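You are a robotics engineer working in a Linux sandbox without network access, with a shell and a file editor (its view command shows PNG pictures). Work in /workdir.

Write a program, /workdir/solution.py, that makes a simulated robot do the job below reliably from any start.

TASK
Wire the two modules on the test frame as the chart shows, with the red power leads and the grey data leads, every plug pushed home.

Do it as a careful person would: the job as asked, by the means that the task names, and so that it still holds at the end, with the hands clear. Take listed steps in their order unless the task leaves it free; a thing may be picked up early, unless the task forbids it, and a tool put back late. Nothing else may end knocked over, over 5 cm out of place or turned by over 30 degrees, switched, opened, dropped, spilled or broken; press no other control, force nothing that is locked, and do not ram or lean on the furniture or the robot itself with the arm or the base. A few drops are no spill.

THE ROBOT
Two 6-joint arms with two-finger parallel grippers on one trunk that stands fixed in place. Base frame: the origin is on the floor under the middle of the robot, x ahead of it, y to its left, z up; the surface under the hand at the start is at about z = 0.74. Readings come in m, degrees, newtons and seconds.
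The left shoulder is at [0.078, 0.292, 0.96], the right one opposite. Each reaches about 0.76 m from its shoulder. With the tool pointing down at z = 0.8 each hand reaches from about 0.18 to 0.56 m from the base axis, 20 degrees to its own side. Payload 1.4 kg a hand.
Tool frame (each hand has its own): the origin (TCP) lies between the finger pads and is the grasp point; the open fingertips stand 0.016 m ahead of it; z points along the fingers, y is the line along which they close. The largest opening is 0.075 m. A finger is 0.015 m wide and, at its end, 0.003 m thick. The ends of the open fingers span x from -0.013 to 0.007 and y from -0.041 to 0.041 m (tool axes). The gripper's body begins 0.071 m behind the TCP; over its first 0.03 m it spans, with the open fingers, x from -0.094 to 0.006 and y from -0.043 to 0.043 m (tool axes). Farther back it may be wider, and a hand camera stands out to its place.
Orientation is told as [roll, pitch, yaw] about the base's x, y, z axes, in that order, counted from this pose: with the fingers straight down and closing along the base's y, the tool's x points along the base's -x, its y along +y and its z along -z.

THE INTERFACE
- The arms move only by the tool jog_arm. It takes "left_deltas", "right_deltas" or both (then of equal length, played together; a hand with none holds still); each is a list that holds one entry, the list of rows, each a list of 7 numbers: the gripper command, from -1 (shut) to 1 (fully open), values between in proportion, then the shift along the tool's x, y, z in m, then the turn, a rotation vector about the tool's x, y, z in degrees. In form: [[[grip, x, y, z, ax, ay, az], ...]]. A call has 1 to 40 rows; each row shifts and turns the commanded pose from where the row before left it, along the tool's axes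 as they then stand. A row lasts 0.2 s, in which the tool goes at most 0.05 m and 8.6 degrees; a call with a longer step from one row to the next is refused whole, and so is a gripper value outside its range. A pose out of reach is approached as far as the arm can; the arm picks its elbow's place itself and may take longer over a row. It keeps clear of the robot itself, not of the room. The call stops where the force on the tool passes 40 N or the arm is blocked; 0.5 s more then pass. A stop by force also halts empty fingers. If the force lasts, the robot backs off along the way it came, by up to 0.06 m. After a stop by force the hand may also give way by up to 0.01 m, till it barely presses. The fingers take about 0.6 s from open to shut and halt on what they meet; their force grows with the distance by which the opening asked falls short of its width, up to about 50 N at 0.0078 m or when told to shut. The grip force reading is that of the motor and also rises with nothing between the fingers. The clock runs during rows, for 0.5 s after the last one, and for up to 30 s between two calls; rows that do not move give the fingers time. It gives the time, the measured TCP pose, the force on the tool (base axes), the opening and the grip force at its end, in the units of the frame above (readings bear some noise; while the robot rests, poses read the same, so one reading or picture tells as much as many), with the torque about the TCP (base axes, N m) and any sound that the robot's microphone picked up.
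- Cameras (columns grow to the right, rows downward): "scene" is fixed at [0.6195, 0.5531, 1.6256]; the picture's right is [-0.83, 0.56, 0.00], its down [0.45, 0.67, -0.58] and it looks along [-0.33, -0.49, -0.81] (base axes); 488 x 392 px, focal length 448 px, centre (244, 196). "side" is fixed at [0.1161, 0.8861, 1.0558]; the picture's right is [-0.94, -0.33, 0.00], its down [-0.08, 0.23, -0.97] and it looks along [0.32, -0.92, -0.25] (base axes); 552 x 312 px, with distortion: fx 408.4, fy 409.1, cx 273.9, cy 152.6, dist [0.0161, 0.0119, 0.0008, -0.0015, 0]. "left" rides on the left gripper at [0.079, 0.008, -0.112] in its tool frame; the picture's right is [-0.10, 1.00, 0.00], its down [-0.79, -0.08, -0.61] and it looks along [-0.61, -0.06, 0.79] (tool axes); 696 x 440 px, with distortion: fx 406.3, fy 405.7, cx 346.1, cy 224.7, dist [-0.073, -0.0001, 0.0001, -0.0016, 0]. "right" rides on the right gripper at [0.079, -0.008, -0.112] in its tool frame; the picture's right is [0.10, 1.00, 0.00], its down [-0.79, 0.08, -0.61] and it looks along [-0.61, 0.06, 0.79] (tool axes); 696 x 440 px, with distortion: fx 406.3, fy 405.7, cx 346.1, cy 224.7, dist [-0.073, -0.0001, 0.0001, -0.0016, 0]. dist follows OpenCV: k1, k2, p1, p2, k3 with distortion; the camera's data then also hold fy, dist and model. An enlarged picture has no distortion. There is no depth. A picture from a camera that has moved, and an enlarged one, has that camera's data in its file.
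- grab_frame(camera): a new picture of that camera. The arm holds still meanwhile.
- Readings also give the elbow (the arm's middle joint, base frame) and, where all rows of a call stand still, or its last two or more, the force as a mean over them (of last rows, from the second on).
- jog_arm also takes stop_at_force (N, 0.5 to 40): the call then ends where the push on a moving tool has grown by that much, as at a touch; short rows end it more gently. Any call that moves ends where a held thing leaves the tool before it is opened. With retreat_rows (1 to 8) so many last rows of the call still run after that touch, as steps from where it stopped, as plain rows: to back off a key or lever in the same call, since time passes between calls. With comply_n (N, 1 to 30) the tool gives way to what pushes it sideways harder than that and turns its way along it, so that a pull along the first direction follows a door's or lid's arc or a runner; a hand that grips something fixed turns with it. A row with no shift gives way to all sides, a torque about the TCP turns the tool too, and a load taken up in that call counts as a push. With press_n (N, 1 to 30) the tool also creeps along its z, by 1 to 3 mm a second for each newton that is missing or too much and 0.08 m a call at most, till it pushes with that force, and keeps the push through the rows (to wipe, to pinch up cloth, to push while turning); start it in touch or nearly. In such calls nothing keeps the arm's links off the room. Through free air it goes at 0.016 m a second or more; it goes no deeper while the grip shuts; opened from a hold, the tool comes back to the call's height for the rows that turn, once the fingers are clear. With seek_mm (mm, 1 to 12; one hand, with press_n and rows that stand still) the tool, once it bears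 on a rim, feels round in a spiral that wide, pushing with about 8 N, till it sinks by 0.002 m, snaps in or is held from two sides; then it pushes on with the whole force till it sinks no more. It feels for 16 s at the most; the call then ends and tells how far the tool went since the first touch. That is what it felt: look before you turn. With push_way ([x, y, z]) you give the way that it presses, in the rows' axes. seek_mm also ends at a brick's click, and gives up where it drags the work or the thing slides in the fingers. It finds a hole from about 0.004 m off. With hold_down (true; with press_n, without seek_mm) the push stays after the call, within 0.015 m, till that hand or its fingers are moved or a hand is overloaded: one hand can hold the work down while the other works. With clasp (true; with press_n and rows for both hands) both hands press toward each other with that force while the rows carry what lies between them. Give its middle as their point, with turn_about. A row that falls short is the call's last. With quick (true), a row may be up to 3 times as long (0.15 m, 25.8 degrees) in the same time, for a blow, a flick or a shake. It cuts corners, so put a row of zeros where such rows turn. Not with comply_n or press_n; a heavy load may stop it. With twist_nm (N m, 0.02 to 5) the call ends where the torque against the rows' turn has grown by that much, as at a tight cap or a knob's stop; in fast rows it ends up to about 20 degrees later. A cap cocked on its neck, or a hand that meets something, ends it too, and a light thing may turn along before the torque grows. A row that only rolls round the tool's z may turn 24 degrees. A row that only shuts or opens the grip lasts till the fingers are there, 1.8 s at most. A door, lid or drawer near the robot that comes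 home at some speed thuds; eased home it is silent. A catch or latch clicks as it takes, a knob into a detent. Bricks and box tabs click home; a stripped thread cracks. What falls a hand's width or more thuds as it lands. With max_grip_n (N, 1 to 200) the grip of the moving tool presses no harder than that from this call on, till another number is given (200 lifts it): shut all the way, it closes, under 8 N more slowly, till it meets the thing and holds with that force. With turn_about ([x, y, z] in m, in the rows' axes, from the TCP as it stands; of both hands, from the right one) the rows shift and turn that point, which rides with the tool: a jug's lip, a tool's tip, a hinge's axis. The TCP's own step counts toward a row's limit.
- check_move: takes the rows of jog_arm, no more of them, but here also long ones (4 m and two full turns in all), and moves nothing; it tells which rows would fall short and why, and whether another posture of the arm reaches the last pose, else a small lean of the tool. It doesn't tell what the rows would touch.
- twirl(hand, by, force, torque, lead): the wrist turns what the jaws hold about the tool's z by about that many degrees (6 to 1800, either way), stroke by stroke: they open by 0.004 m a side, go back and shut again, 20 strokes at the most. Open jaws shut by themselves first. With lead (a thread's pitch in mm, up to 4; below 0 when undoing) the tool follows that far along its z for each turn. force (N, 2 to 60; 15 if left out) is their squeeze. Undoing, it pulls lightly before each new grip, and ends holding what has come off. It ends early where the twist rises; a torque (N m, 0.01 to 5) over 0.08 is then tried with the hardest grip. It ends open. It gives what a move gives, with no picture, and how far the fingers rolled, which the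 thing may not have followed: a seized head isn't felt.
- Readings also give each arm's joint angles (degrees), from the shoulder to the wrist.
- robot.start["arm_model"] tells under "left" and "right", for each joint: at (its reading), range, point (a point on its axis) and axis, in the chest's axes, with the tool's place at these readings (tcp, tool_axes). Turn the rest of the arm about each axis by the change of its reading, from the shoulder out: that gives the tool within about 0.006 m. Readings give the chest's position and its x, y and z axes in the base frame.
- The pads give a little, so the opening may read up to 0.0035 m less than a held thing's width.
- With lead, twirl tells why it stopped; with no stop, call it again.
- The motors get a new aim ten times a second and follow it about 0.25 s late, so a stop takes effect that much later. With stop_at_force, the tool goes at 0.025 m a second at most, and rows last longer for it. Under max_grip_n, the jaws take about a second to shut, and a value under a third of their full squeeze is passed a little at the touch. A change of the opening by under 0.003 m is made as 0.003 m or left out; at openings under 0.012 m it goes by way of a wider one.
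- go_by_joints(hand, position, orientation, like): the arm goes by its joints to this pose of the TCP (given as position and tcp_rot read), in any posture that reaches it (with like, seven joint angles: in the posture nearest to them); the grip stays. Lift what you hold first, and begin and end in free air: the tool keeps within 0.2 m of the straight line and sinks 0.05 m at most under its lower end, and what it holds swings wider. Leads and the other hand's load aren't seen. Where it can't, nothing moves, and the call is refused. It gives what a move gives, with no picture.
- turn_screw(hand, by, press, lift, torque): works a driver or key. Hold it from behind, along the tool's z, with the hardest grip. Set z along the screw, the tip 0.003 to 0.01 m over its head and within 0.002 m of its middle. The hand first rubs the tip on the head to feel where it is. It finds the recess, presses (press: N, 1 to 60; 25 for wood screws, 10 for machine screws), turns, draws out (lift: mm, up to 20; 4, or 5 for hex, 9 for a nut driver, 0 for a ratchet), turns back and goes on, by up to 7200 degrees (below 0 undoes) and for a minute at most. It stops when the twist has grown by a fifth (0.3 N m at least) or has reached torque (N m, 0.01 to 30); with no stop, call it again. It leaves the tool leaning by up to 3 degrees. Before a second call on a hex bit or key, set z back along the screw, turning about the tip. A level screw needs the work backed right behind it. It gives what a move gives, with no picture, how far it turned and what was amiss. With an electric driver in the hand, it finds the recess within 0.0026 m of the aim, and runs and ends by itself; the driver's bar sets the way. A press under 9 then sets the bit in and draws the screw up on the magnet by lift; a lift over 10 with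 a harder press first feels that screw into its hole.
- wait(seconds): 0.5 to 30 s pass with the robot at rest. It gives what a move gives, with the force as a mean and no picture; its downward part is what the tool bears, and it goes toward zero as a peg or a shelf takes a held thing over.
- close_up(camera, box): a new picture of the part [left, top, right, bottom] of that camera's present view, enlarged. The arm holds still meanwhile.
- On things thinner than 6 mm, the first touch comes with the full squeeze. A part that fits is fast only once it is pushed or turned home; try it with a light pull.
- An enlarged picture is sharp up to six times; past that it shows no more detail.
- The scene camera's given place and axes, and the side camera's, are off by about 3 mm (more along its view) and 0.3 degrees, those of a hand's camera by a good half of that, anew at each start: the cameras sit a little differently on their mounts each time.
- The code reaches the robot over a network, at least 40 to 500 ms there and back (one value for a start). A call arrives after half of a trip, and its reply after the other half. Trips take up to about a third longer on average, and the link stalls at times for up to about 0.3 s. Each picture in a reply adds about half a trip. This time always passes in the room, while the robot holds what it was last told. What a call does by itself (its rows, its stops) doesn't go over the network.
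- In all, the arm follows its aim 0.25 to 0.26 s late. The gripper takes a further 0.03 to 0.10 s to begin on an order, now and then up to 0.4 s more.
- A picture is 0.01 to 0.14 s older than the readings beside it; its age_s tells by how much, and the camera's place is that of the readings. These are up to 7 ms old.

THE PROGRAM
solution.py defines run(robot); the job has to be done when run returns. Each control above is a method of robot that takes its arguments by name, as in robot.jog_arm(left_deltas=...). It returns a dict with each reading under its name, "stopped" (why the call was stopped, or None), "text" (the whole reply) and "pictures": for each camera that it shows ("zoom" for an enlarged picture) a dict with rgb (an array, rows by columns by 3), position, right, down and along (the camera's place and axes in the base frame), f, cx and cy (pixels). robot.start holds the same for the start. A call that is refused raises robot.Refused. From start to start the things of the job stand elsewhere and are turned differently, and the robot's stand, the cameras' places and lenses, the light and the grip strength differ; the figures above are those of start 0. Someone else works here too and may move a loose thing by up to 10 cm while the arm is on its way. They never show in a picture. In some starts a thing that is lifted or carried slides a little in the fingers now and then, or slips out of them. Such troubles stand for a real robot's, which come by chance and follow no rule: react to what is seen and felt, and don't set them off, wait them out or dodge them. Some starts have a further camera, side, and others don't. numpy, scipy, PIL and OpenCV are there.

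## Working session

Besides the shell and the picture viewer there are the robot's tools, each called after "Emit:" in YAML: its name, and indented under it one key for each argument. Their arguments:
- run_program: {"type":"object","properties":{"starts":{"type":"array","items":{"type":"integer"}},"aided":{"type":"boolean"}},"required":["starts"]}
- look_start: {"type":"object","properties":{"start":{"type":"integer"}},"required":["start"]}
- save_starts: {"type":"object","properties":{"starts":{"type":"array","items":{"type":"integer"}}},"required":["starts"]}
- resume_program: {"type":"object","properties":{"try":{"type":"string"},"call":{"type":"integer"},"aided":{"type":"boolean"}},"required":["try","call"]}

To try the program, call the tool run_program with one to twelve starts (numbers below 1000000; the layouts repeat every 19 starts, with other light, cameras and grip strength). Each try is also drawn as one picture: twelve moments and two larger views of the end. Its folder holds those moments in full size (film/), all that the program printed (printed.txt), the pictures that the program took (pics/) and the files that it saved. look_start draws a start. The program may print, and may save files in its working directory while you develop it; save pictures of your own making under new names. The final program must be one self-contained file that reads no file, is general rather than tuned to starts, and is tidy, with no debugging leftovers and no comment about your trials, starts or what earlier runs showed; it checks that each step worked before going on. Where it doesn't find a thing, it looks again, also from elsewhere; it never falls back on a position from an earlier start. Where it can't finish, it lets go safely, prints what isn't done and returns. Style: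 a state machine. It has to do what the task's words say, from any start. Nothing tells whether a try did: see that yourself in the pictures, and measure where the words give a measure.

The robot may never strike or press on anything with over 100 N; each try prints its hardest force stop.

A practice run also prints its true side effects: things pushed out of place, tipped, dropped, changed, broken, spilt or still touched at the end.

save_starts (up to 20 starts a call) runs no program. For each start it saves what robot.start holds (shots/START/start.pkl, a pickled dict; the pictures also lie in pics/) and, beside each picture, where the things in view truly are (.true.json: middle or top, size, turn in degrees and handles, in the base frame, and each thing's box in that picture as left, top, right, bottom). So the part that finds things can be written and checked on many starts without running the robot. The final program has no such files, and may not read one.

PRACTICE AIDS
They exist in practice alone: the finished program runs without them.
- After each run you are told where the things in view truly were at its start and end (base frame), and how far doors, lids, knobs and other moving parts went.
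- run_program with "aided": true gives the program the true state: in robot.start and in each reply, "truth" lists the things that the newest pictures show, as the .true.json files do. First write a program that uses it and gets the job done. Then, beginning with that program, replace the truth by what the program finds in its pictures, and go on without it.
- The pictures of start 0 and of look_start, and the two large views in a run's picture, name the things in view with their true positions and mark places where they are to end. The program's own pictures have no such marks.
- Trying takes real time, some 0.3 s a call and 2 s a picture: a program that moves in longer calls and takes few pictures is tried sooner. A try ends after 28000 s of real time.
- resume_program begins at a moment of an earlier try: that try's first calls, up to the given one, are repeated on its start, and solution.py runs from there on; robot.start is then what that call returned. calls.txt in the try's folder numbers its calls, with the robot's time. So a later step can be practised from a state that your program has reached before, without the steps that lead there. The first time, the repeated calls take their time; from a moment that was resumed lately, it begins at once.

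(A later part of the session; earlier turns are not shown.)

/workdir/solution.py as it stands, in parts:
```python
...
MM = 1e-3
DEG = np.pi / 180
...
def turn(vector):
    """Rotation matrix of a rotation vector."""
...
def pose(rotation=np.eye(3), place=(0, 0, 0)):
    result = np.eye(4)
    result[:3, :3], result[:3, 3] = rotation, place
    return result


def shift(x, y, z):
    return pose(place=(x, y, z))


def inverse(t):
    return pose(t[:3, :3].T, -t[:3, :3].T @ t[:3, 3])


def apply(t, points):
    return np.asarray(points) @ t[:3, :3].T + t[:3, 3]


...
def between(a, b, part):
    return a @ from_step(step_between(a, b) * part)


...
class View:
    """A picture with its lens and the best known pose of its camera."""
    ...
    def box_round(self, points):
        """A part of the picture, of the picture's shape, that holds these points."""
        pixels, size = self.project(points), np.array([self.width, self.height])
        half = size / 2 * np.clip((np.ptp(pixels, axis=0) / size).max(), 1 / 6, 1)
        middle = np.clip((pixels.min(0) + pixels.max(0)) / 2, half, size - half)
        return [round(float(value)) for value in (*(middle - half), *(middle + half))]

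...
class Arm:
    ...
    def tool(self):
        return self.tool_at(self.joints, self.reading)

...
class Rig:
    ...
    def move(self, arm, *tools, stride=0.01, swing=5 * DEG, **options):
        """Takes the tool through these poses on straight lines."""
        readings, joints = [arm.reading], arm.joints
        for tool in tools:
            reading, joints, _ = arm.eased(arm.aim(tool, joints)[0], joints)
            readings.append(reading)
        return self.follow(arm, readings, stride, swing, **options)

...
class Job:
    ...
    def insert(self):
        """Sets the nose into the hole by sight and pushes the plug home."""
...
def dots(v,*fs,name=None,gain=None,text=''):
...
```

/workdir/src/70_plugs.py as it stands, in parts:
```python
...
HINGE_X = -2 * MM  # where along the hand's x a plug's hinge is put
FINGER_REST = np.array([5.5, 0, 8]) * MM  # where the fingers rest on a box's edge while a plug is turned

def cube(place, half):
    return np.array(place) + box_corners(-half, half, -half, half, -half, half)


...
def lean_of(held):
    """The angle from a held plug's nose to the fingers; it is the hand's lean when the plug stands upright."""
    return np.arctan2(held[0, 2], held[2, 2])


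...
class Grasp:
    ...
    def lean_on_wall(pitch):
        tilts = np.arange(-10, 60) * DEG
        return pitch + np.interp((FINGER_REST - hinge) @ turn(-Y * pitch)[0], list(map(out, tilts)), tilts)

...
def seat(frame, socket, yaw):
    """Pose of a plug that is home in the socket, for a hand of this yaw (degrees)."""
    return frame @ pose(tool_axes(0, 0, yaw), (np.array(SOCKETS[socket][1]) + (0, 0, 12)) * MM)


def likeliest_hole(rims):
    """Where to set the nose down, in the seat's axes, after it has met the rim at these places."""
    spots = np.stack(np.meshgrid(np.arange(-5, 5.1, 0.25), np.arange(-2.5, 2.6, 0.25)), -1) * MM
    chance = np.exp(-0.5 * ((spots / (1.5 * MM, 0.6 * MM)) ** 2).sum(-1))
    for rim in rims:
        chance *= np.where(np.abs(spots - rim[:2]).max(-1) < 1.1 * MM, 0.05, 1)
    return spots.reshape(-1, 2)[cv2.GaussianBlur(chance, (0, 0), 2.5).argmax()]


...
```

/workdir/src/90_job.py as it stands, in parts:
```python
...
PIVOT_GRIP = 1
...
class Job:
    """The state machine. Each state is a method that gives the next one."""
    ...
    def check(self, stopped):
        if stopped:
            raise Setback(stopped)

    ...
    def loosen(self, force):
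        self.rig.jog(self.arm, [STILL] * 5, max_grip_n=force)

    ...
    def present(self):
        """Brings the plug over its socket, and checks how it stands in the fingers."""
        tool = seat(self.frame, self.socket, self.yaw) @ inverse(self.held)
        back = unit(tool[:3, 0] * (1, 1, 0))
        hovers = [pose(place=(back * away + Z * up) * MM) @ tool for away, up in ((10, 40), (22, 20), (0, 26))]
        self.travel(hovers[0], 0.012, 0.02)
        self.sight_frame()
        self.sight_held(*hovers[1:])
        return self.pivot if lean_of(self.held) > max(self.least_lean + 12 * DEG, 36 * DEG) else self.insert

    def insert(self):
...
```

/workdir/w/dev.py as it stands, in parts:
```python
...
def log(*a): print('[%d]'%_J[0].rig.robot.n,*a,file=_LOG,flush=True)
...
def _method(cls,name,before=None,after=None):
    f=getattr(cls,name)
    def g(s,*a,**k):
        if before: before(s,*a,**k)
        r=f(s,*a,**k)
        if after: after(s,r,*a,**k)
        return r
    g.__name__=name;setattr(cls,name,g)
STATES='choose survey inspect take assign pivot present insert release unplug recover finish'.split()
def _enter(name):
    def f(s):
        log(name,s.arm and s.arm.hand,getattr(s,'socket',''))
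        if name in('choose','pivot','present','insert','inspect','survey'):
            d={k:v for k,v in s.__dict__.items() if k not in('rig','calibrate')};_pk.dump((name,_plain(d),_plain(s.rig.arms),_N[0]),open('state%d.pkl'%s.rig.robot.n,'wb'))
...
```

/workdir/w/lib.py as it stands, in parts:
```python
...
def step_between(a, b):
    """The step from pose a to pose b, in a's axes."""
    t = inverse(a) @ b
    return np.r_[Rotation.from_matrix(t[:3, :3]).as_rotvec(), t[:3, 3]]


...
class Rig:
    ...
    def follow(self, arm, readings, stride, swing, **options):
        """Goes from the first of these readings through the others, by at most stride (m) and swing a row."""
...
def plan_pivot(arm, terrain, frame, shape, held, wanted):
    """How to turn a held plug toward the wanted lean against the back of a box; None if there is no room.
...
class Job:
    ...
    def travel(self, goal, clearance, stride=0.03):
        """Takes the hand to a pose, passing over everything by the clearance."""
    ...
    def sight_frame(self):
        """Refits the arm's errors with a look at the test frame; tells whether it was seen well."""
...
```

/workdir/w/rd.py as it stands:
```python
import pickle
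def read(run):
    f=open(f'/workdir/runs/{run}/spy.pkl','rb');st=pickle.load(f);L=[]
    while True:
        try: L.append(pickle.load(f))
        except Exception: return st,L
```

```bash
cd /workdir; grep -v '^\[[0-9]*\]   frame' runs/035_start0/log.txt | cut -c1-170 | tail -n +151; diff <(sed -n '/^def plan_pivot/,/^def viewpoint/p' runs/035_start0/solution.py) <(sed -n '/^def plan_pivot/,/^def viewpoint/p' src/70_plugs.py); diff <(sed -n '/def pivot(self)/,/def present/p' runs/035_start0/solution.py) <(sed -n '/def pivot(self)/,/def present/p' src/90_job.py); grep -n 'FINGER_REST =' runs/035_start0/solution.py
```

```text
[449]   jog {'press_n': 30} [-14.2   2.6  32. ] 19.0 snap 
[451]   miss [-0.6  0.1  0.2  0.   0.4 -1.5] [-1.4  0.1  0.6]
[451] release left B
[453] choose left B
[453] survey left B
[455]   truth [296. 388. 746.] -86.0 90
[455]   truth [299. 346. 746.] -86.0 90
[455]   truth [345. 222. 750.] -125.0 75
[456] inspect left B
[458]   plug 93 [343.4 220.3 749.2] [145.5  10.6   1.2] 0.98 108 0.4s
[458]   plug 94 [343.4 220.3 749.2] [145.5  10.6   1.2] 0.98 108 0.1s
[458]   grasp None 0.1s
[458] recover left B
7c7
<     hinge, rest = apply(held, shape.hinge) * (1, 0, 1), np.array([5.5, 0, 10]) * MM
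---
>     hinge = apply(held, shape.hinge) * (1, 0, 1)
15c15
<         return pitch + np.interp((rest - hinge) @ turn(-Y * pitch)[0], list(map(out, tilts)), tilts)
---
>         return pitch + np.interp((FINGER_REST - hinge) @ turn(-Y * pitch)[0], list(map(out, tilts)), tilts)
17,18c17,18
<     def hand(edge, pitch, point):
<         return frame @ pose(tool_axes(0, -pitch / DEG, 0), edge) @ shift(*-point)
---
>     def hand(place, pitch, point):
>         return frame @ pose(tool_axes(0, -pitch / DEG, 0), place) @ shift(*-point)
21,27c21,27
<         first, last = lean_of(held) - pitches[0], lean_on_wall(pitches[0]) - pitches[0]
<         tilts = np.linspace(first, last, 2 + int(abs(first - last) / (8 * DEG)))
<         drops = np.array([corners[0] @ turn(Y * tilt)[2] for tilt in tilts])
<         deepest = drops[-1] - (rest - hinge) @ turn(-Y * pitches[0])[2]
<         depths = np.interp(tilts, [last, max(last, 30 * DEG) + DEG], [deepest, 13 * MM])
<         free = [hand(edge + (out(tilt) + 3 * MM * (tilt == first), 0, drop - depth), pitches[0], hinge)
<                 for tilt, drop, depth in zip(tilts[:-1], drops, depths)]
---
>         rest = np.array([FINGER_REST[0], 0, 42.5 * MM - edge[2]])
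>         first = lean_of(held) - pitches[0]
>         last = lean_on_wall(pitches[0]) - pitches[0]
>         tilts = np.linspace(first, last, 2 + int(abs(first - last) / (8 * DEG)))[:-1]
>         heights = np.interp(tilts, [0, 40 * DEG], [12 * MM, 13 * MM + max(first - 42 * DEG, 0) * 30 * MM])
>         free = [hand(edge * (1, 1, 0) + (out(tilt) + 3 * MM * (tilt == first), 0, height + corners[0] @ turn(Y * tilt)[2]),
>                      pitches[0], hinge) for tilt, height in zip(tilts, heights)]
33,34c33,34
<     least = next((pitch for pitch in np.arange(-6, 30) * DEG if lean_on_wall(pitch) >= wanted), 30 * DEG)
<     for end in least + np.arange(0, 16, 3) * DEG:
---
>     least = next((pitch for pitch in np.arange(-12, 30) * DEG if lean_on_wall(pitch) >= wanted), 30 * DEG)
>     for end in least + np.arange(0, 22, 3) * DEG:
39c39
<             if all(terrain.room_for(pose(place=4 * MM * frame[:3, 0]) @ tool, shape.width) > 1 * MM
---
>             if all(terrain.room_for(pose(place=6 * MM * frame[:3, 0]) @ tool, shape.width) > 1 * MM
41,42c41,42
<                 swing = pose(turn(Y * (lean_on_wall(end) - lean_of(held))))
<                 return free, resting, shift(*hinge) @ swing @ shift(*-hinge) @ held
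---
>                 swing = pose(turn(Y * (lean_on_wall(end) + 6 * DEG - lean_of(held))))
>                 return free, resting, shift(hinge[0] - 3 * MM, 0, 3 * MM) @ swing @ shift(*-hinge) @ held
8c8
<         self.travel(shift(0, 0, 0.03) @ free[0], 0.012, 0.02)
---
>         self.travel(shift(0, 0, 0.04) @ free[0], 0.012, 0.02)
11c11
<         self.loosen(1)
---
>         self.loosen(PIVOT_GRIP)
20c20
<         self.check(rig.move(arm, pose(place=away + 0.004 * Z) @ arm.tool, pose(place=away + 0.04 * Z) @ arm.tool))
---
>         self.check(rig.move(arm, pose(place=away + 0.004 * Z) @ arm.tool, pose(place=away + 0.045 * Z) @ arm.tool))
```

View /workdir/start0/pics/000_scene.png

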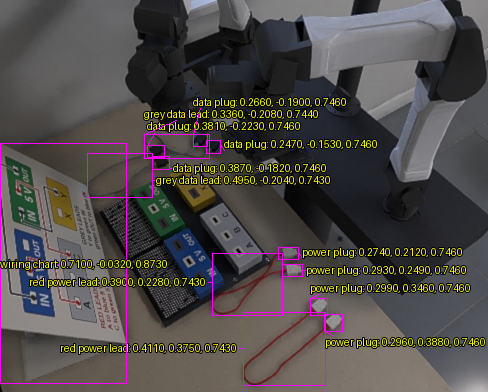

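```bash
cd /workdir; grep -l seek_mm w/*.py runs/*/solution.py; grep -h seek_mm w/*.py runs/0[12]*/solution.py | sort | uniq -c; for r in $(grep -l seek_mm runs/*/solution.py | xargs -n1 dirname); do echo $r; python3 - <<E
import sys;sys.path.insert(0,'w')
try:
    from rd import read
    s,L=read('$r'.split('/')[1])
    for i,(n,k,rep) in enumerate(L):
        if 'seek_mm' in k: print(i+1,k['seek_mm'],k['press_n'],(rep if isinstance(rep,str) else rep['text'])[:420].replace('\n',' '))
except Exception as e: print(e)
E
done; python3 -c "import mujoco" 
```

```text
w/e5.py
w/e8.py
w/e9.py
runs/011_start0/solution.py
runs/015_start0/solution.py
runs/016_start0/solution.py
      2         rep=r.jog(a,[np.zeros(6)]*5,press_n=20,seek_mm=5,push_way=(a.tool[:3,:3].T@-Z).tolist());show('  seek %.0fs'%(rep['clock']-t),rep)
      4     show('seek',r.jog(a,[np.zeros(6)]*5,press_n=20,seek_mm=4,push_way=H[:3,2].tolist()))
runs/011_start0
8 4 20 clock: 79.1 left_position: [0.4633, 0.1283, 0.7849] left_tcp_rot: [-2.5, -55.8, 5.5] left_ft_force: [-11.7, 2.3, 9.0] left_mean force: [-3.93, 1.19, 9.19] left_ft_torque: [-0.08, -0.1, 0.01] left_opening: 0.0192 left_gripper_force: 50.1 left_joint angles: [31.1, 32.3, 0.0, 132.8, -35.9, 117.2, 22.2] left_elbow: [0.1979, 0.2169, 1.183] right_position: [0.279, -0.3425, 0.9986] right_tcp_rot: [-0.4, -0.1, 0.0] right_ft_
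runs/015_start0
9 4 20 clock: 102.0 left_position: [0.4604, 0.1286, 0.7916] left_tcp_rot: [-0.3, -23.9, 3.3] left_ft_force: [-1.7, 0.5, 2.3] left_mean force: [-2.97, 0.8, 11.05] left_ft_torque: [0.02, -0.01, 0.0] left_opening: 0.019 left_gripper_force: 46.8 left_joint angles: [24.7, 36.2, 0.0, 102.0, 20.4, 100.7, 26.0] left_elbow: [0.22, 0.226, 1.173] right_position: [0.279, -0.3424, 0.9987] right_tcp_rot: [-0.4, -0.1, 0.0] right_ft_force:
runs/016_start0
7 5 20 clock: 115.4 left_position: [0.4593, 0.1297, 0.7909] left_tcp_rot: [-2.6, -25.4, 3.3] left_ft_force: [-5.0, 1.3, 3.0] left_mean force: [-2.98, 0.72, 10.48] left_ft_torque: [0.03, -0.01, 0.02] left_opening: 0.019 left_gripper_force: 46.7 left_joint angles: [24.1, 34.6, 0.0, 105.7, 15.8, 99.1, 25.0] left_elbow: [0.215, 0.231, 1.177] right_position: [0.279, -0.3423, 0.9986] right_tcp_rot: [-0.4, -0.1, 0.0] right_ft_forc
14 5 20 clock: 139.8 left_position: [0.4643, 0.124, 0.7992] left_tcp_rot: [1.9, -23.3, 2.3] left_ft_force: [-0.8, 1.1, 11.3] left_mean force: [-3.8, 0.96, 10.31] left_ft_torque: [-0.04, -0.12, 0.0] left_opening: 0.019 left_gripper_force: 46.6 left_joint angles: [25.7, 37.3, 0.0, 97.7, 25.0, 102.4, 26.2] left_elbow: [0.222, 0.2222, 1.1699] right_position: [0.279, -0.3423, 0.9986] right_tcp_rot: [-0.4, -0.1, 0.0] right_ft_forc
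21 5 20 clock: 159.0 left_position: [0.4596, 0.1267, 0.792] left_tcp_rot: [0.8, -23.4, 2.3] left_ft_force: [-1.8, 0.9, 2.6] left_mean force: [-3.77, 0.78, 10.73] left_ft_torque: [0.03, -0.01, 0.02] left_opening: 0.019 left_gripper_force: 46.8 left_joint angles: [25.3, 36.7, 0.0, 100.9, 21.8, 101.3, 25.6] left_elbow: [0.2211, 0.224, 1.172] right_position: [0.279, -0.3423, 0.9986] right_tcp_rot: [-0.4, -0.1, 0.0] right_ft_forc
28 5 20 clock: 183.4 left_position: [0.4627, 0.1215, 0.7991] left_tcp_rot: [1.1, -24.6, 2.4] left_ft_force: [1.0, 1.2, 5.7] left_mean force: [-3.45, 0.71, 10.26] left_ft_torque: [0.06, -0.05, -0.02] left_opening: 0.019 left_gripper_force: 46.5 left_joint angles: [26.1, 36.3, 0.0, 99.9, 22.3, 102.5, 26.4] left_elbow: [0.2179, 0.222, 1.1731] right_position: [0.279, -0.3423, 0.9986] right_tcp_rot: [-0.4, -0.1, 0.0] right_ft_for
35 5 20 clock: 207.9 left_position: [0.4653, 0.1281, 0.7996] left_tcp_rot: [0.2, -12.9, 2.9] left_ft_force: [-7.0, 2.8, 11.2] left_mean force: [-2.98, 0.84, 10.53] left_ft_torque: [-0.07, -0.26, 0.03] left_opening: 0.019 left_gripper_force: 47.0 left_joint angles: [22.7, 43.7, 0.0, 85.1, 39.6, 95.7, 25.0] left_elbow: [0.2471, 0.2222, 1.151] right_position: [0.279, -0.3423, 0.9986] right_tcp_rot: [-0.4, -0.1, 0.0] right_ft_fo
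42 5 20 clock: 232.9 left_position: [0.4578, 0.1302, 0.7858] left_tcp_rot: [-2.8, -34.7, 3.6] left_ft_force: [-6.2, 0.3, 14.3] left_mean force: [-2.23, 1.34, 10.58] left_ft_torque: [-0.03, -0.31, 0.16] left_opening: 0.019 left_gripper_force: 46.7 left_joint angles: [26.0, 31.2, 0.0, 116.7, -0.1, 103.8, 24.7] left_elbow: [0.2011, 0.231, 1.186] right_position: [0.279, -0.3423, 0.9986] right_tcp_rot: [-0.4, -0.1, 0.0] right_ft_
50 5 20 clock: 260.1 left_position: [0.4606, 0.1254, 0.7974] left_tcp_rot: [0.9, -24.2, -3.7] left_ft_force: [2.4, 2.2, 8.7] left_mean force: [-2.23, 0.83, 10.2] left_ft_torque: [0.0, -0.08, -0.01] left_opening: 0.019 left_gripper_force: 46.8 left_joint angles: [25.2, 35.5, 0.0, 101.8, 20.3, 99.6, 19.9] left_elbow: [0.2169, 0.2259, 1.1751] right_position: [0.279, -0.3423, 0.9986] right_tcp_rot: [-0.3, -0.1, 0.0] right_ft_for
57 5 20 clock: 285.2 left_position: [0.4609, 0.1251, 0.7968] left_tcp_rot: [-3.3, -23.7, 5.2] left_ft_force: [-1.1, 4.0, 11.3] left_mean force: [-3.64, 2.73, 10.51] left_ft_torque: [0.1, -0.09, 0.06] left_opening: 0.019 left_gripper_force: 46.3 left_joint angles: [24.2, 35.2, 0.0, 102.5, 19.8, 98.4, 27.0] left_elbow: [0.2169, 0.23, 1.176] right_position: [0.279, -0.3423, 0.9986] right_tcp_rot: [-0.3, -0.1, 0.0] right_ft_forc
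```

```bash
cd /workdir; python3 - <<'E'
import re
old=open('runs/035_start0/solution.py').read()
p=open('src/70_plugs.py').read()
a=old[old.index('def plan_pivot'):old.index('def viewpoint')]
a=a.replace('''    hinge, rest = apply(held, shape.hinge) * (1, 0, 1), np.array([5.5, 0, 10]) * MM
''','''    hinge = apply(held, shape.hinge) * (1, 0, 1)
''').replace('(rest - hinge)','(FINGER_REST - hinge)').replace(', rest)',', FINGER_REST)')
a=a.replace('''                swing = pose(turn(Y * (lean_on_wall(end) - lean_of(held))))
                return free, resting, shift(*hinge) @ swing @ shift(*-hinge) @ held''','''                swing = pose(turn(Y * (lean_on_wall(end) + 6 * DEG - lean_of(held))))
                return free, resting, shift(*hinge - 3 * MM * X) @ swing @ shift(*-hinge) @ held''')
a+='''def settled(held, lean):
    """The pose in the hand that a plug takes when it is stood on its nose and the fingers slide down it."""
    axes, pad = turn(Y * lean), apply(held, (4 * MM, 0, -8 * MM)) * (1, 0, 1)
    reach = (np.array([5, 0, 16]) * MM - pad) @ axes[:, 2]
    along = max(7 * MM - reach, -5 * MM)
    return pose(axes, pad - axes @ (4 * MM, 0, along))


'''
p=p[:p.index('def plan_pivot')]+a+p[p.index('def viewpoint'):]
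p=p.replace('np.array([5.5, 0, 8])','np.array([5.5, 0, 10])')
p=p.replace("((spots / (1.5 * MM, 0.6 * MM)) ** 2)","(((spots - HOLE_BIAS) / (1.3 * MM, 0.6 * MM)) ** 2)")
p=p.replace("FINGER_REST =","HOLE_BIAS = np.array([-1.1, 0.1]) * MM  # where the nose is seen to be when it is in the hole\nFINGER_REST =",1)
open('src/70_plugs.py','w').write(p)
j=open('src/90_job.py').read()
j=j.replace('''        return self.pivot if lean_of(self.held) > max(self.least_lean + 12 * DEG, 36 * DEG) else self.insert
''','''        spare_lean = lean_of(self.held) - max(self.least_lean, 18 * DEG)
        if spare_lean > 32 * DEG:
            return self.pivot
        return self.settle if spare_lean > 8 * DEG or self.held[2, 3] > 17 * MM else self.insert

    def settle(self):
        """Stands the lightly held plug on its nose beside the socket, and takes it deeper and straighter."""
        rig, arm = self.rig, self.arm
        plug = pose(place=8 * MM * Z - 20 * MM * self.frame[:3, 0]) @ seat(self.frame, self.socket, self.yaw)
        goal = settled(self.held, max(self.least_lean, 16 * DEG))
        first, last = plug @ inverse(self.held), plug @ inverse(goal)
        for height in (0.008, 0.003, 0.001):
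            self.check(rig.move(arm, shift(0, 0, height) @ first, stride=0.005))
        self.loosen(PIVOT_GRIP)
        for part in (0.25, 0.5, 0.75, 1, 1):
            self.check(rig.move(arm, between(first, last, part), stride=0.002, swing=1.5 * DEG))
        self.loosen(200)
        self.held = inverse(arm.tool) @ plug
        self.check(rig.move(arm, shift(0, 0, 0.015) @ arm.tool))
        return self.present
''')
open('src/90_job.py','w').write(j)
E
sed -n '/^def plan_pivot/,/^def viewpoint/p' src/70_plugs.py
sed -i "s/STATES='choose survey inspect take assign pivot present insert/STATES='choose survey inspect take assign pivot present settle insert/; s/if name in('choose','pivot','present','insert'/if name in('choose','pivot','present','settle','insert'/" w/dev.py
cat > w/x1.py <<'E'

def _obs(s,r,arm,*tools,**k):
    if k.get('stride')==.002 and 'swing' in k:
        j=_J[0];c=apply(inverse(j.frame)@arm.tool,np.array([5.5,0,10])*MM)*1e3;w=apply(inverse(j.frame)@tools[-1],np.array([5.5,0,10])*MM)*1e3
        v=View(s.robot.start['pictures']['side']);rep=s.robot.close_up(camera='side',box=v.box_round(cube(arm.tool[:3,3],20)));dots(View(rep['pictures']['zoom']),name='side')
        t=[t for t in rep['truth'] if t['name']==j.kind+' plug' and np.linalg.norm(np.array(t['centre'])-arm.tool[:3,3])<.03]
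        log('  at',c,'want',w,arm.force,'pitch %.1f'%(np.arcsin(-arm.tool[0,2])/DEG),[(x['tilt'],x['yaw'],apply(inverse(arm.tool),x['centre'])[::2]*1e3) for x in t])
_method(Rig,'move',after=_obs)
_r=Job.release
Job.release=lambda s:(_r(s),None)[1]
E
EXTRA=w/x1.py w/b 035_start0 205
```

```text
def plan_pivot(arm, terrain, frame, shape, held, wanted):
    """How to turn a held plug toward the wanted lean against the back of a box; None if there is no room.

    The nose meets the wall first; then the fingers come to rest on the wall's top edge and rock upright
    on it. Gives the hand's poses before they touch, those after, and the plug's pose in the hand at the end.
    """
    hinge = apply(held, shape.hinge) * (1, 0, 1)
    corners = np.array([(shape.nose[0], 0, 20), (shape.body[0], 0, 12)]) * MM - shape.hinge

    def out(tilt):
        return (corners @ turn(Y * tilt)[0]).max()

    def lean_on_wall(pitch):
        tilts = np.arange(-10, 60) * DEG
        return pitch + np.interp((FINGER_REST - hinge) @ turn(-Y * pitch)[0], list(map(out, tilts)), tilts)

    def hand(edge, pitch, point):
        return frame @ pose(tool_axes(0, -pitch / DEG, 0), edge) @ shift(*-point)

    def paths(edge, pitches):
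        first, last = lean_of(held) - pitches[0], lean_on_wall(pitches[0]) - pitches[0]
        tilts = np.linspace(first, last, 2 + int(abs(first - last) / (8 * DEG)))
        drops = np.array([corners[0] @ turn(Y * tilt)[2] for tilt in tilts])
        deepest = drops[-1] - (FINGER_REST - hinge) @ turn(-Y * pitches[0])[2]
        depths = np.interp(tilts, [last, max(last, 30 * DEG) + DEG], [deepest, 13 * MM])
        free = [hand(edge + (out(tilt) + 3 * MM * (tilt == first), 0, drop - depth), pitches[0], hinge)
                for tilt, drop, depth in zip(tilts[:-1], drops, depths)]
        return free, [hand(edge, pitch, FINGER_REST) for pitch in pitches]

    here = apply(inverse(frame), arm.tool[:3, 3])
    edges = [np.array([x1, y, top]) * MM for _, x1, y0, y1, top in (BOXES["supply"], BOXES["sender"])
             for y in np.arange(y0 + 18, y1 - 16, 6)]
    least = next((pitch for pitch in np.arange(-6, 30) * DEG if lean_on_wall(pitch) >= wanted), 30 * DEG)
    for end in least + np.arange(0, 16, 3) * DEG:
        start = max(end, min(lean_of(held) - 42 * DEG, 45 * DEG))
        pitches = np.linspace(start, end, 2 + int((start - end) / (9 * DEG)))
        for edge in sorted(edges, key=lambda edge: abs(edge[1] - here[1])):
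            free, resting = paths(edge, pitches)
            if all(terrain.room_for(pose(place=4 * MM * frame[:3, 0]) @ tool, shape.width) > 1 * MM
                   and arm.aim(tool)[2] > 2 * DEG for tool in (resting[0], resting[-1])):
                swing = pose(turn(Y * (lean_on_wall(end) + 6 * DEG - lean_of(held))))
                return free, resting, shift(*hinge - 3 * MM * X) @ swing @ shift(*-hinge) @ held
    return None


def settled(held, lean):
    """The pose in the hand that a plug takes when it is stood on its nose and the fingers slide down it."""
    axes, pad = turn(Y * lean), apply(held, (4 * MM, 0, -8 * MM)) * (1, 0, 1)
    reach = (np.array([5, 0, 16]) * MM - pad) @ axes[:, 2]
    along = max(7 * MM - reach, -5 * MM)
    return pose(axes, pad - axes @ (4 * MM, 0, along))


def viewpoint(arm, terrain, place, yaw):
```

Emit:
resume_program:
  try: "035_start0"
  call: 205
  aided: true

```text
start 0: the program ran to its end; ended at 2040 s after 1310 calls; force stops 1, the hardest at 40 N; side effects: tw red1 b is still touched; picture: runs/039_start0/film.png
truly, at the start (base frame, m): red power lead middle [0.411, 0.375, 0.743]; power plug middle [0.296, 0.388, 0.746], turned -86.0 degrees; power plug middle [0.299, 0.346, 0.746], turned -86.0 degrees; red power lead middle [0.39, 0.228, 0.743]; power plug middle [0.293, 0.249, 0.746], turned -116.0 degrees; power plug middle [0.274, 0.212, 0.746], turned -116.0 degrees; grey data lead middle [0.495, -0.204, 0.743]; data plug middle [0.387, -0.182, 0.746], turned -99.0 degrees; data plug middle [0.381, -0.223, 0.746], turned -99.0 degrees; grey data lead middle [0.336, -0.208, 0.744]; data plug middle [0.247, -0.153, 0.746], turned -64.0 degrees; data plug middle [0.266,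 -0.19, 0.746], turned -64.0 degrees; wiring chart middle [0.71, -0.032, 0.873], turned -102.0 degrees
truly, at the end (base frame, m): red power lead middle [0.411, 0.375, 0.743]; power plug middle [0.296, 0.388, 0.746], turned -86.0 degrees; power plug middle [0.299, 0.346, 0.746], turned -86.0 degrees; red power lead middle [0.431, 0.216, 0.763]; power plug middle [0.303, 0.203, 0.749], turned -95.0 degrees; power plug middle [0.414, 0.113, 0.79], turned -90.0 degrees; grey data lead middle [0.496, -0.196, 0.743]; data plug middle [0.392, -0.146, 0.746], turned -112.0 degrees; data plug middle [0.382, -0.211, 0.746], turned -107.0 degrees; grey data lead middle [0.458, -0.015, 0.784]; data plug middle [0.472, -0.09, 0.789], turned -91.0 degrees; data plug middle [0.519, 0.096, 0.772], turned -162.0 degrees; wiring chart middle [0.71, -0.032, 0.873], turned -102.0 degrees
Setback: stopped in row 5 (left hand): the force on the tool passed its limit at 40 N (the readings are from after the stop); the commanded pose is now the measured one
```

```bash
cd /workdir; grep -v '^\[[0-9]*\]   frame' runs/039_start0/log.txt | cut -c1-170 | head -70; echo ...; grep -v '^\[[0-9]*\]   frame' runs/039_start0/log.txt | cut -c1-170 | tail -22
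```

```text
[205] pivot left B
[225] present left B
[232]   plug 2 [372.8 112.8 812.7] [178.2  84.3  -1.7] 0.83 61 0.2s
[232]   held lean 26.7 [-7.8  0.2 23.7] open 19.0
[232] settle left B
[238]   at [-34.9  75.1  66.1] want [-38.1  74.6  64.3] [-0.4  0.2  3.8] pitch -24.8 [(7, -90.0, array([-9. , 22.3]))]
[240]   at [-34.6  74.   63.6] want [-38.1  74.7  62.4] [-0.3  0.1  5.3] pitch -22.3 [(13, -90.0, array([-8.3, 18.5]))]
[242]   at [-35.2  72.4  61.7] want [-38.1  74.9  60.5] [-1.8  2.3  5.8] pitch -19.6 [(20, -91.0, array([-9.8, 16.2]))]
[244]   at [-37.8  73.2  58.2] want [-38.1  75.   58.6] [-1.2 -0.7  3.4] pitch -15.8 [(29, -91.0, array([-10.6,  12.6]))]
[246]   at [-38.3  73.1  58. ] want [-38.1  75.   58.6] [-1.1  1.6  3.9] pitch -15.6 [(30, -90.0, array([-10.8,  13.5]))]
[248] present left B
[255]   plug 9 [366.  109.1 814.8] [-178.5   62.6    1.9] 0.91 52 0.2s
[255]   held lean 43.5 [-8.5  0.3 15.1] open 19.0
[255] settle left B
[261]   at [-34.2  74.2  54.9] want [-35.   74.7  54.5] [-2.5  0.8  1.1] pitch -37.1 [(9, -90.0, array([-9.8, 13.9]))]
[263]   at [-33.9  74.2  56.2] want [-36.3  74.8  55.2] [-1.7  2.4  1.4] pitch -30.4 [(15, -90.0, array([-10.1,  13.6]))]
[265]   at [-33.3  73.3  57.1] want [-37.7  74.9  56.1] [-1.   0.5  2.1] pitch -24.0 [(22, -90.0, array([-10.9,  14.1]))]
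[267]   at [-33.6  73.5  57.7] want [-39.   75.   57.1] [0.5 1.  5. ] pitch -17.0 [(29, -90.0, array([-11.4,  12.8]))]
[269]   at [-35.5  73.5  57.1] want [-39.   75.   57.1] [3.  0.1 3.2] pitch -16.7 [(28, -90.0, array([-13.4,  12.7]))]
[271] present left B
[278]   plug 16 [365.7 112.2 814.8] [-179.6   63.7    0.1] 0.91 52 0.2s
[278]   held lean 42.5 [-9.1  0.1 12.6] open 19.0
[278] settle left B
[284]   at [-33.9  75.1  53.7] want [-34.1  75.   52.4] [ 1.2 -0.8  1.4] pitch -36.3 [(8, -90.0, array([-10.3,  12.6]))]
[286]   at [-33.8  75.2  54.6] want [-35.7  75.   53. ] [-2.6 -0.9  6.2] pitch -29.8 [(14, -90.0, array([-10.9,  12. ]))]
[288]   at [-32.4  74.1  55. ] want [-37.2  75.   53.7] [-0.5 -0.4  5.6] pitch -23.5 [(22, -90.0, array([-11.8,  12.1]))]
[290]   at [-32.8  73.8  55.1] want [-38.8  75.   54.5] [0.9 0.9 4.1] pitch -17.5 [(28, -90.0, array([-13.3,  10.8]))]
[292]   at [-38.5  73.9  53.6] want [-38.8  75.   54.5] [0.5 1.  5.1] pitch -16.1 [(28, -90.0, array([-15.3,   9.3]))]
[294] present left B
[301]   plug 23 [367.4 110.6 815.8] [179.9  59.7  -0.2] 0.98 61 0.2s
[301]   held lean 46.6 [-11.2   0.2  10. ] open 19.2
[301] settle left B
[307]   at [-32.9  74.7  50. ] want [-33.8  74.9  48.5] [-2.   1.7  1.4] pitch -39.2 [(5, -90.0, array([-12.5,  10.4]))]
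[309]   at [-33.3  73.9  51.1] want [-36.1  74.9  49.3] [ 0.8 -2.2  3.7] pitch -31.9 [(13, -90.0, array([-13. ,   9.9]))]
[311]   at [-33.2  73.9  51.8] want [-38.4  75.   50.3] [-3.2  1.6  7.2] pitch -25.1 [(19, -90.0, array([-14.3,   9.1]))]
[313]   at [-36.4  73.5  51.1] want [-40.7  75.   51.5] [0.8 0.3 3.1] pitch -16.7 [(30, -90.0, array([-16.6,   8.4]))]
[315]   at [-40.9  74.1  50.4] want [-40.7  75.   51.5] [-0.7  2.1  3.6] pitch -16.0 [(30, -90.0, array([-17.3,   7.6]))]
[317] present left B
[324]   plug 30 [367.3 112.6 813.7] [-179.3   59.    -0.2] 0.81 58 0.2s
[324]   held lean 47.0 [-14.4   0.3   8.6] open 19.2
[324] settle left B
[330]   at [-34.6  74.   46. ] want [-35.3  74.9  45.4] [-3.8  2.7  0.8] pitch -39.9 [(7, -91.0, array([-15.6,   8.1]))]
[332]   at [-36.1  73.9  48. ] want [-38.   74.9  46.5] [-1.5  1.6  0.9] pitch -32.0 [(14, -90.0, array([-15.4,   7.6]))]
[334]   at [-37.7  74.   49.1] want [-40.7  75.   47.8] [-1.4  0.7  1.9] pitch -24.5 [(22, -90.0, array([-16.4,   7.9]))]
[336]   at [-38.   73.   49.5] want [-43.4  75.   49.3] [ 2.2 -1.6  5.3] pitch -17.0 [(30, -90.0, array([-17.7,   7.1]))]
[338]   at [-42.5  74.3  49. ] want [-43.4  75.   49.3] [0.7 1.  3.2] pitch -16.4 [(30, -90.0, array([-19.3,   6.8]))]
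[340] present left B
[347]   plug 37 [365.9 111.5 815.4] [179.5  61.4  -1.1] 0.90 63 0.2s
[347]   held lean 45.1 [-14.6   0.3   6.5] open 19.2
[347] settle left B
[353]   at [-33.6  73.8  45.3] want [-34.5  74.8  44. ] [-1.8  1.7  1. ] pitch -38.2 [(8, -91.0, array([-16. ,   6.9]))]
[355]   at [-33.3  73.6  46. ] want [-37.2  74.8  44.9] [-1.6  1.6  3.9] pitch -31.5 [(15, -90.0, array([-17.4,   6.4]))]
[357]   at [-35.   72.9  47.1] want [-40.   74.9  45.9] [ 3.6 -2.4  3.6] pitch -24.3 [(22, -90.0, array([-17.5,   6.2]))]
[359]   at [-41.9  73.2  46.2] want [-42.8  75.   47.2] [0.  0.7 4.6] pitch -16.5 [(30, -91.0, array([-20.4,   4.3]))]
[361]   at [-45.7  76.2  46.5] want [-42.8  75.   47.2] [-2.1  0.7  3.3] pitch -15.0 [(32, -90.0, array([-19.1,   3.6]))]
[363] present left B
[370]   plug 44 [363.3 113.3 815.4] [179.6  58.5  -0.5] 0.94 67 0.2s
[370]   held lean 46.5 [-16.8   0.2   4. ] open 19.0
[370] settle left B
[373]   jog {} [-9.3  2.7 15.9] 19.0  
[374]   jog {'max_grip_n': 1} [-9.3  4.9 14.6] 19.8  
[375]   jog {} [-7.9  2.3 16.2] 19.6  
[376]   at [-28.3  75.5  43.6] want [-34.3  74.8  40.5] [-7.9  2.3 16.2] pitch -40.7 [(6, -90.0, array([-20.3,   4. ]))]
[377]   jog {} [ 0.   3.  15.5] 19.8  
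[378]   at [-29.7  74.3  44. ] want [-37.6  74.9  41.5] [ 0.   3.  15.5] pitch -32.9 [(13, -90.0, array([-21.7,   4.9]))]
[379]   jog {} [ 0.8  4.2 17.1] 19.6  
[380]   at [-30.4  74.5  43.9] want [-41.   74.9  42.7] [ 0.8  4.2 17.1] pitch -25.7 [(20, -89.0, array([-22.8,   3.6]))]
[381]   jog {} [ 7.   2.9 14.8] 19.8  
[382]   at [-32.8  76.1  43.1] want [-44.4  75.   44.2] [ 7.   2.9 14.8] pitch -18.7 [(27, -91.0, array([-25.6,   2.7]))]
[383]   jog {} [ 6.7  2.1 13. ] 19.8  
...
[1454] present left B
[1461]   plug 271 [364.8 113.2 814.4] [178.7  73.6  -0.3] 0.88 52 0.2s
[1461]   held lean 75.5 [-14.8   0.1  10.2] open 19.0
[1461] pivot left B
[1476] present left B
[1483]   plug 274 [368.  113.7 816.1] [ -7.   80.4 172.9] 0.84 54 0.3s
[1483]   held lean 49.8 [-18.5   0.5  12.6] open 19.0
[1483] settle left B
[1489]   at [-39.9  73.8  45.2] want [-40.3  74.7  45.2] [ 0.  -0.6 -1.6] pitch -41.8 [(30, -89.0, array([-16.5,  11.3]))]
[1491]   at [-44.2  74.7  46.8] want [-43.2  74.8  47.2] [ 0.1  0.5 -1.3] pitch -32.5 [(39, -90.0, array([-17. ,  11.1]))]
[1493]   at [-44.8  74.6  49.5] want [-46.   74.9  49.5] [-1.1  1.5  0.4] pitch -24.7 [(47, -90.0, array([-17.7,  10.2]))]
[1495]   at [-49.4  75.4  52.2] want [-48.9  75.   52.1] [-0.8  0.   0.2] pitch -16.1 [(55, -90.0, array([-17.9,  10.7]))]
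[1497]   at [-48.8  75.2  52.3] want [-48.9  75.   52.1] [-3.8  1.8  0. ] pitch -15.6 [(56, -90.0, array([-18.3,  10.7]))]
[1499] present left B
[1506]   plug 281 [365.4 111.9 813.9] [-174.7   70.7    5.3] 0.61 41 0.3s
[1506]   held lean 35.0 [-19.   -0.4  11.3] open 19.0
[1506]   plug 282 [364.5 112.3 811.6] [-179.9   35.    -0.5] 0.87 47 0.2s
[1506]   held lean 70.8 [-17.6   0.1  13.3] open 19.0
[1506] pivot left B
[1513]   jog {} [-6.4  3.7 23.2] 19.8  
[1514]   jog {} [ 0.7 -0.4 -2.8] 19.8  stopped in row 5 (left hand): the force on the tool passed its limit at 40 N (the readings are from after the 
[1514] recover left B
```

View /workdir/runs/039_start0/film.png

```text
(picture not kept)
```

```bash
cd /workdir; for r in 031 036 037; do echo == $r; grep -E ' at |held|pivot' runs/${r}_start0/log.txt | cut -c1-170 | head -24; done; python3 - <<'E'
import sys;sys.path.insert(0,'w')
from rd import read
s,L=read('039_start0')
for i,(n,k,rep) in enumerate(L):
    if isinstance(rep,dict) and rep.get('heard'): print(i+206,n,rep['heard'],rep['left_position'],rep['left_tcp_rot'])
print({h:s['arm_model'][h]['range'] for h in ('left',)})
E
```

```text
== 031
[44] pivot right green OUT
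[51]   at [  34.6 -134.4   37.9] want [  32.1 -134.5   38.1] [ 2.7  0.5 -1. ] pitch -34.4 [(array([ 2.8,  1.2, 14.2]), 40)]
[53]   at [  32.6 -133.3   40.6] want [  28.3 -134.5   38.3] [ 2.8  0.7 -1.3] pitch -34.9 [(array([ 1.8,  1.1, 14.6]), 36)]
[55]   at [  29.3 -133.6   39.6] want [  25.  -134.5   36.4] [ 4.   1.5 -0.2] pitch -34.9 [(array([-0. ,  1.4, 15.8]), 29)]
[57]   at [  24.8 -132.7   36.1] want [  19.2 -134.5   32.8] [ 3.5 -0.9  2.3] pitch -34.7 [(array([-1.7,  1.4, 16.3]), 19)]
[59]   at [  22.  -133.2   31.7] want [  19.1 -134.5   33.2] [ 1.2 -1.5  2.2] pitch -26.2 [(array([-4.3,  2. , 17.8]), 19)]
[61]   at [  21.3 -133.8   30.6] want [  19.  -134.5   33.6] [ 0.  -0.8  1.7] pitch -17.4 [(array([-6.6,  2.6, 17.6]), 22)]
[63]   at [  21.2 -133.9   32.1] want [  19.  -134.5   34.1] [ 1.9 -1.2  2.7] pitch -8.6 [(array([-7.5,  2.6, 18.1]), 24)]
[65]   at [  20.8 -134.3   32.9] want [  19.  -134.5   34.5] [1.6 0.1 4.1] pitch -0.6 [(array([-9.8,  2. , 17.1]), 26)]
[67]   at [  20.7 -134.2   33.3] want [  19.  -134.5   34.5] [9.1 1.2 2.3] pitch -0.4 [(array([-9.9,  1.8, 17.4]), 27)]
[73]   held lean 28.8 [-5.  -0.  18.2] open 25.0
== 036
[205] pivot left B
[212]   at [ 40.1 132.7  47.5] want [ 36.3 133.   45.3] [ 2.7 -1.3 -2.9] pitch -46.0 [(array([ 7.8,  3.1, 11.2]), 40)]
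[214]   at [ 37.5 132.2  49.8] want [ 32.3 133.   46.2] [ 4.8 -1.2 -1.6] pitch -46.1 [(array([ 7.5,  3.5, 13.3]), 34)]
[216]   at [ 31.3 131.5  47.9] want [ 28.4 133.   44.8] [ 2.4  1.6 -0.3] pitch -45.9 [(array([ 5.5,  4.2, 15.7]), 20)]
[218]   at [ 28.8 131.5  45.3] want [ 25.3 133.   42.7] [2.5 0.5 3.6] pitch -45.8 [(array([ 4. ,  3.3, 16.3]), 15)]
[220]   at [ 21.4 132.3  40.3] want [ 19.5 133.   38.2] [2.4 2.  6.6] pitch -45.9 [(array([ 0.2,  3.4, 21.7]), 9)]
[222]   at [ 22.8 132.8  38.3] want [ 19.3 133.   38.6] [-1.1  0.8  6.7] pitch -37.2 [(array([-0.5,  2.9, 21.3]), 15)]
[224]   at [ 22.3 132.7  36.4] want [ 19.1 133.   39. ] [1.6 1.1 5.3] pitch -28.5 [(array([-3. ,  2.1, 21.9]), 20)]
[226]   at [ 21.6 133.   36.3] want [ 19.  133.   39.5] [ 1.8 -0.3  4.1] pitch -20.0 [(array([-4.6,  1.8, 22.5]), 22)]
[228]   at [ 21.4 132.8  36.3] want [ 19.  133.   39.9] [1.3 0.4 3.8] pitch -11.2 [(array([-6.4,  2. , 21.8]), 24)]
[230]   at [ 20.7 132.6  37. ] want [ 19.  133.   40.4] [ 2.8 -0.2  4.3] pitch -3.2 [(array([-9.6,  2.2, 21.8]), 27)]
[232]   at [ 21.2 132.7  37.7] want [ 19.1 133.   40.8] [ 3.6 -0.7  6.4] pitch 5.8 [(array([-11.9,   2.1,  21. ]), 29)]
[234]   at [ 21.2 132.6  38.2] want [ 19.1 133.   40.8] [ 9.  -2.5  2.4] pitch 5.4 [(array([-11.8,   2.3,  20.6]), 29)]
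[244]   held lean 29.5 [-6.9  0.6 23.2] open 19.0
[244]   held lean 29.5 [-8.3  0.5 25. ] open 19.0
== 037
[205] pivot left B
[212]   at [ 39.9 132.4  35.7] want [ 36.6 133.   32. ] [ 2.  -0.1 -4.5] pitch -46.0 [(85, array([-2.6,  4. ]))]
[214]   at [ 37.8 131.5  36. ] want [ 33.  133.   33.5] [2.2 1.  1.8] pitch -46.4 [(81, array([-3.4,  3.8]))]
[216]   at [ 30.9 132.4  35.6] want [ 29.3 133.   34.5] [ 4.5 -2.  -0.1] pitch -45.3 [(66, array([-2.6,  5.4]))]
[218]   at [ 28.7 132.2  36.9] want [ 26.4 133.   35. ] [ 6.   0.2 -2.8] pitch -45.4 [(61, array([-2.3,  5.9]))]
[220]   at [ 27.8 132.   36.2] want [ 24.8 133.   32.9] [3.5 0.  1.5] pitch -45.8 [(60, array([-2.4,  5.1]))]
[222]   at [ 27.6 132.8  32.2] want [ 23.8 133.   32.6] [1.9 0.8 2.6] pitch -37.6 [(56, array([-2.7,  5.9]))]
[224]   at [ 26.1 132.9  30.6] want [ 22.7 133.   32.4] [0.8 1.1 2.2] pitch -29.4 [(51, array([-5. ,  6.6]))]
[226]   at [ 24.9 132.9  30.9] want [ 21.7 133.   32.4] [ 3.4 -0.1  4.2] pitch -21.5 [(47, array([-5.9,  6.2]))]
[228]   at [ 22.5 133.   30.5] want [ 20.6 133.   32.5] [ 3.2 -0.3  6. ] pitch -12.4 [(44, array([-10.9,   6.1]))]
[230]   at [ 21.5 132.7  29.2] want [ 19.5 133.   32.8] [3.4 0.1 8.5] pitch -4.8 [(44, array([-14.8,   4.2]))]
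[232]   at [ 21.  132.6  29.5] want [ 18.5 133.   33.2] [3.2 0.3 5.3] pitch 3.3 [(40, array([-16.2,   2.7]))]
[234]   at [ 21.  132.7  30.8] want [ 17.6 133.   33.8] [ 3.4 -1.3 11. ] pitch 10.7 [(37, array([-17.7,   2.2]))]
[236]   at [ 21.3 132.8  31.2] want [ 17.6 133.   33.8] [ 4.9 -1.7  8.5] pitch 11.0 [(37, array([-17.5,   2.5]))]
[246]   held lean 37.6 [-12.2   0.1  19.7] open 19.0
{'left': [[-148.0, 173.0], [-88.0, 118.0], [0.0, 0.0], [2.0, 175.0], [-88.0, 88.0], [2.0, 178.0], [-118.0, 118.0]]}
```

```bash
cd /workdir; cat > w/x1.py <<'E'

def obs(tag,half=20):
    j=_J[0];s=j.rig;arm=j.arm;c=apply(inverse(j.frame)@arm.tool,np.array([5.5,0,10])*MM)*1e3
    v=View(s.robot.start['pictures']['side']);rep=s.robot.close_up(camera='side',box=v.box_round(cube(apply(arm.tool,(-half*.0005,0,-half*.0005+.01)),half)));dots(View(rep['pictures']['zoom']),name='side',text=tag)
    t=[t for t in rep['truth'] if t['name']==j.kind+' plug' and np.linalg.norm(np.array(t['centre'])-arm.tool[:3,3])<.04]
    out=[]
    for x in t:
        l=x['tilt']*DEG*(1 if x['yaw']<0 else -1)+np.arcsin(arm.tool[0,2]);H=apply(inverse(arm.tool),np.array(x['centre'])-(.002,.002,0))[::2]*1e3
        out+=['lean %.0f'%(l/DEG),H,'hinge',H+turn(Y*l)[::2]@(6.5,0,-12)]
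    log('  %-8s at'%tag,c,'wind',step_between(arm.reading,arm.command)[3:]*1e3,arm.force,'pitch %.0f open %.1f'%(np.arcsin(-arm.tool[0,2])/DEG,arm.opening*1e3),*out)
def pivot(self):
        rig, arm = self.rig, self.arm
        free, resting, turned = plan_pivot(arm, self.terrain, self.frame, self.shape, self.held, self.least_lean)
        self.travel(shift(0, 0, 0.04) @ free[0], 0.012, 0.02)
        self.sight_frame()
        self.check(rig.move(arm, shift(0, 0, 0.006) @ free[0], stride=0.006));obs('before',50)
        self.loosen(GRIP)
        self.check(rig.move(arm, free[0], stride=0.003))
        arm.command = arm.reading
        for tool in free[1:] + [tool @ shift(3 * MM, 0, -0.5 * MM) for tool in resting + resting[-1:]]:
            self.check(rig.move(arm, tool, stride=0.003, swing=2 * DEG));obs('station',50)
        away = 0.003 * self.frame[:3, 0]
        self.check(rig.follow(arm, [arm.command, pose(place=away) @ arm.reading], 0.01, 5 * DEG));obs('back',50)
        self.loosen(200);obs('tight',50)
        self.held = turned
        self.check(rig.move(arm, pose(place=away + 0.004 * Z) @ arm.tool, pose(place=away + 0.045 * Z) @ arm.tool));obs('lifted',50)
        for g in (8,4,1):
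            self.loosen(g);self.loosen(g);obs('grip%d'%g,50)
Job.pivot=pivot
GRIP=5
E
EXTRA=w/x1.py w/b 035_start0 205; cat w/side.py
```

```text
import cv2,numpy as np,sys,glob
ims=[cv2.imread(f) for f in sorted(glob.glob(sys.argv[1]+'/v*_side.jpg'))][:16]
ims=[cv2.resize(np.clip(i[100:300,170:350]*1.5,0,255).astype(np.uint8),None,fx=1.7,fy=1.7,interpolation=cv2.INTER_CUBIC) for i in ims]
while len(ims)%4: ims.append(ims[0]*0)
cv2.imwrite('w/a.png',np.vstack([np.hstack(ims[k:k+4]) for k in range(0,len(ims),4)]))
```

Emit:
resume_program:
  try: "035_start0"
  call: 205
  aided: true

```text
start 0: the program ran to its end; ended at 344 s after 46 calls; force stops 0; side effects: tw red1 b is still touched; tw red1 is still touched; picture: runs/040_start0/film.png
truly, at the start (base frame, m): red power lead middle [0.411, 0.375, 0.743]; power plug middle [0.296, 0.388, 0.746], turned -86.0 degrees; power plug middle [0.299, 0.346, 0.746], turned -86.0 degrees; red power lead middle [0.39, 0.228, 0.743]; power plug middle [0.293, 0.249, 0.746], turned -116.0 degrees; power plug middle [0.274, 0.212, 0.746], turned -116.0 degrees; grey data lead middle [0.495, -0.204, 0.743]; data plug middle [0.387, -0.182, 0.746], turned -99.0 degrees; data plug middle [0.381, -0.223, 0.746], turned -99.0 degrees; grey data lead middle [0.336, -0.208, 0.744]; data plug middle [0.247, -0.153, 0.746], turned -64.0 degrees; data plug middle [0.266, -0.19, 0.746], turned -64.0 degrees; wiring chart middle [0.71, -0.032, 0.873], turned -102.0 degrees
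truly, at the end (base frame, m): red power lead middle [0.411, 0.375, 0.743]; power plug middle [0.296, 0.388, 0.746], turned -86.0 degrees; power plug middle [0.299, 0.346, 0.746], turned -86.0 degrees; red power lead middle [0.461, 0.256, 0.769]; power plug middle [0.345, 0.247, 0.746], turned -95.0 degrees; power plug middle [0.41, 0.172, 0.812], turned -90.0 degrees; grey data lead middle [0.496, -0.196, 0.743]; data plug middle [0.392, -0.146, 0.746], turned -112.0 degrees; data plug middle [0.382, -0.211, 0.746], turned -107.0 degrees; grey data lead middle [0.458, -0.015, 0.784]; data plug middle [0.472, -0.09, 0.789], turned -91.0 degrees; data plug middle [0.519, 0.096, 0.772], turned -162.0 degrees; wiring chart middle [0.71, -0.032, 0.873], turned -102.0 degrees
```

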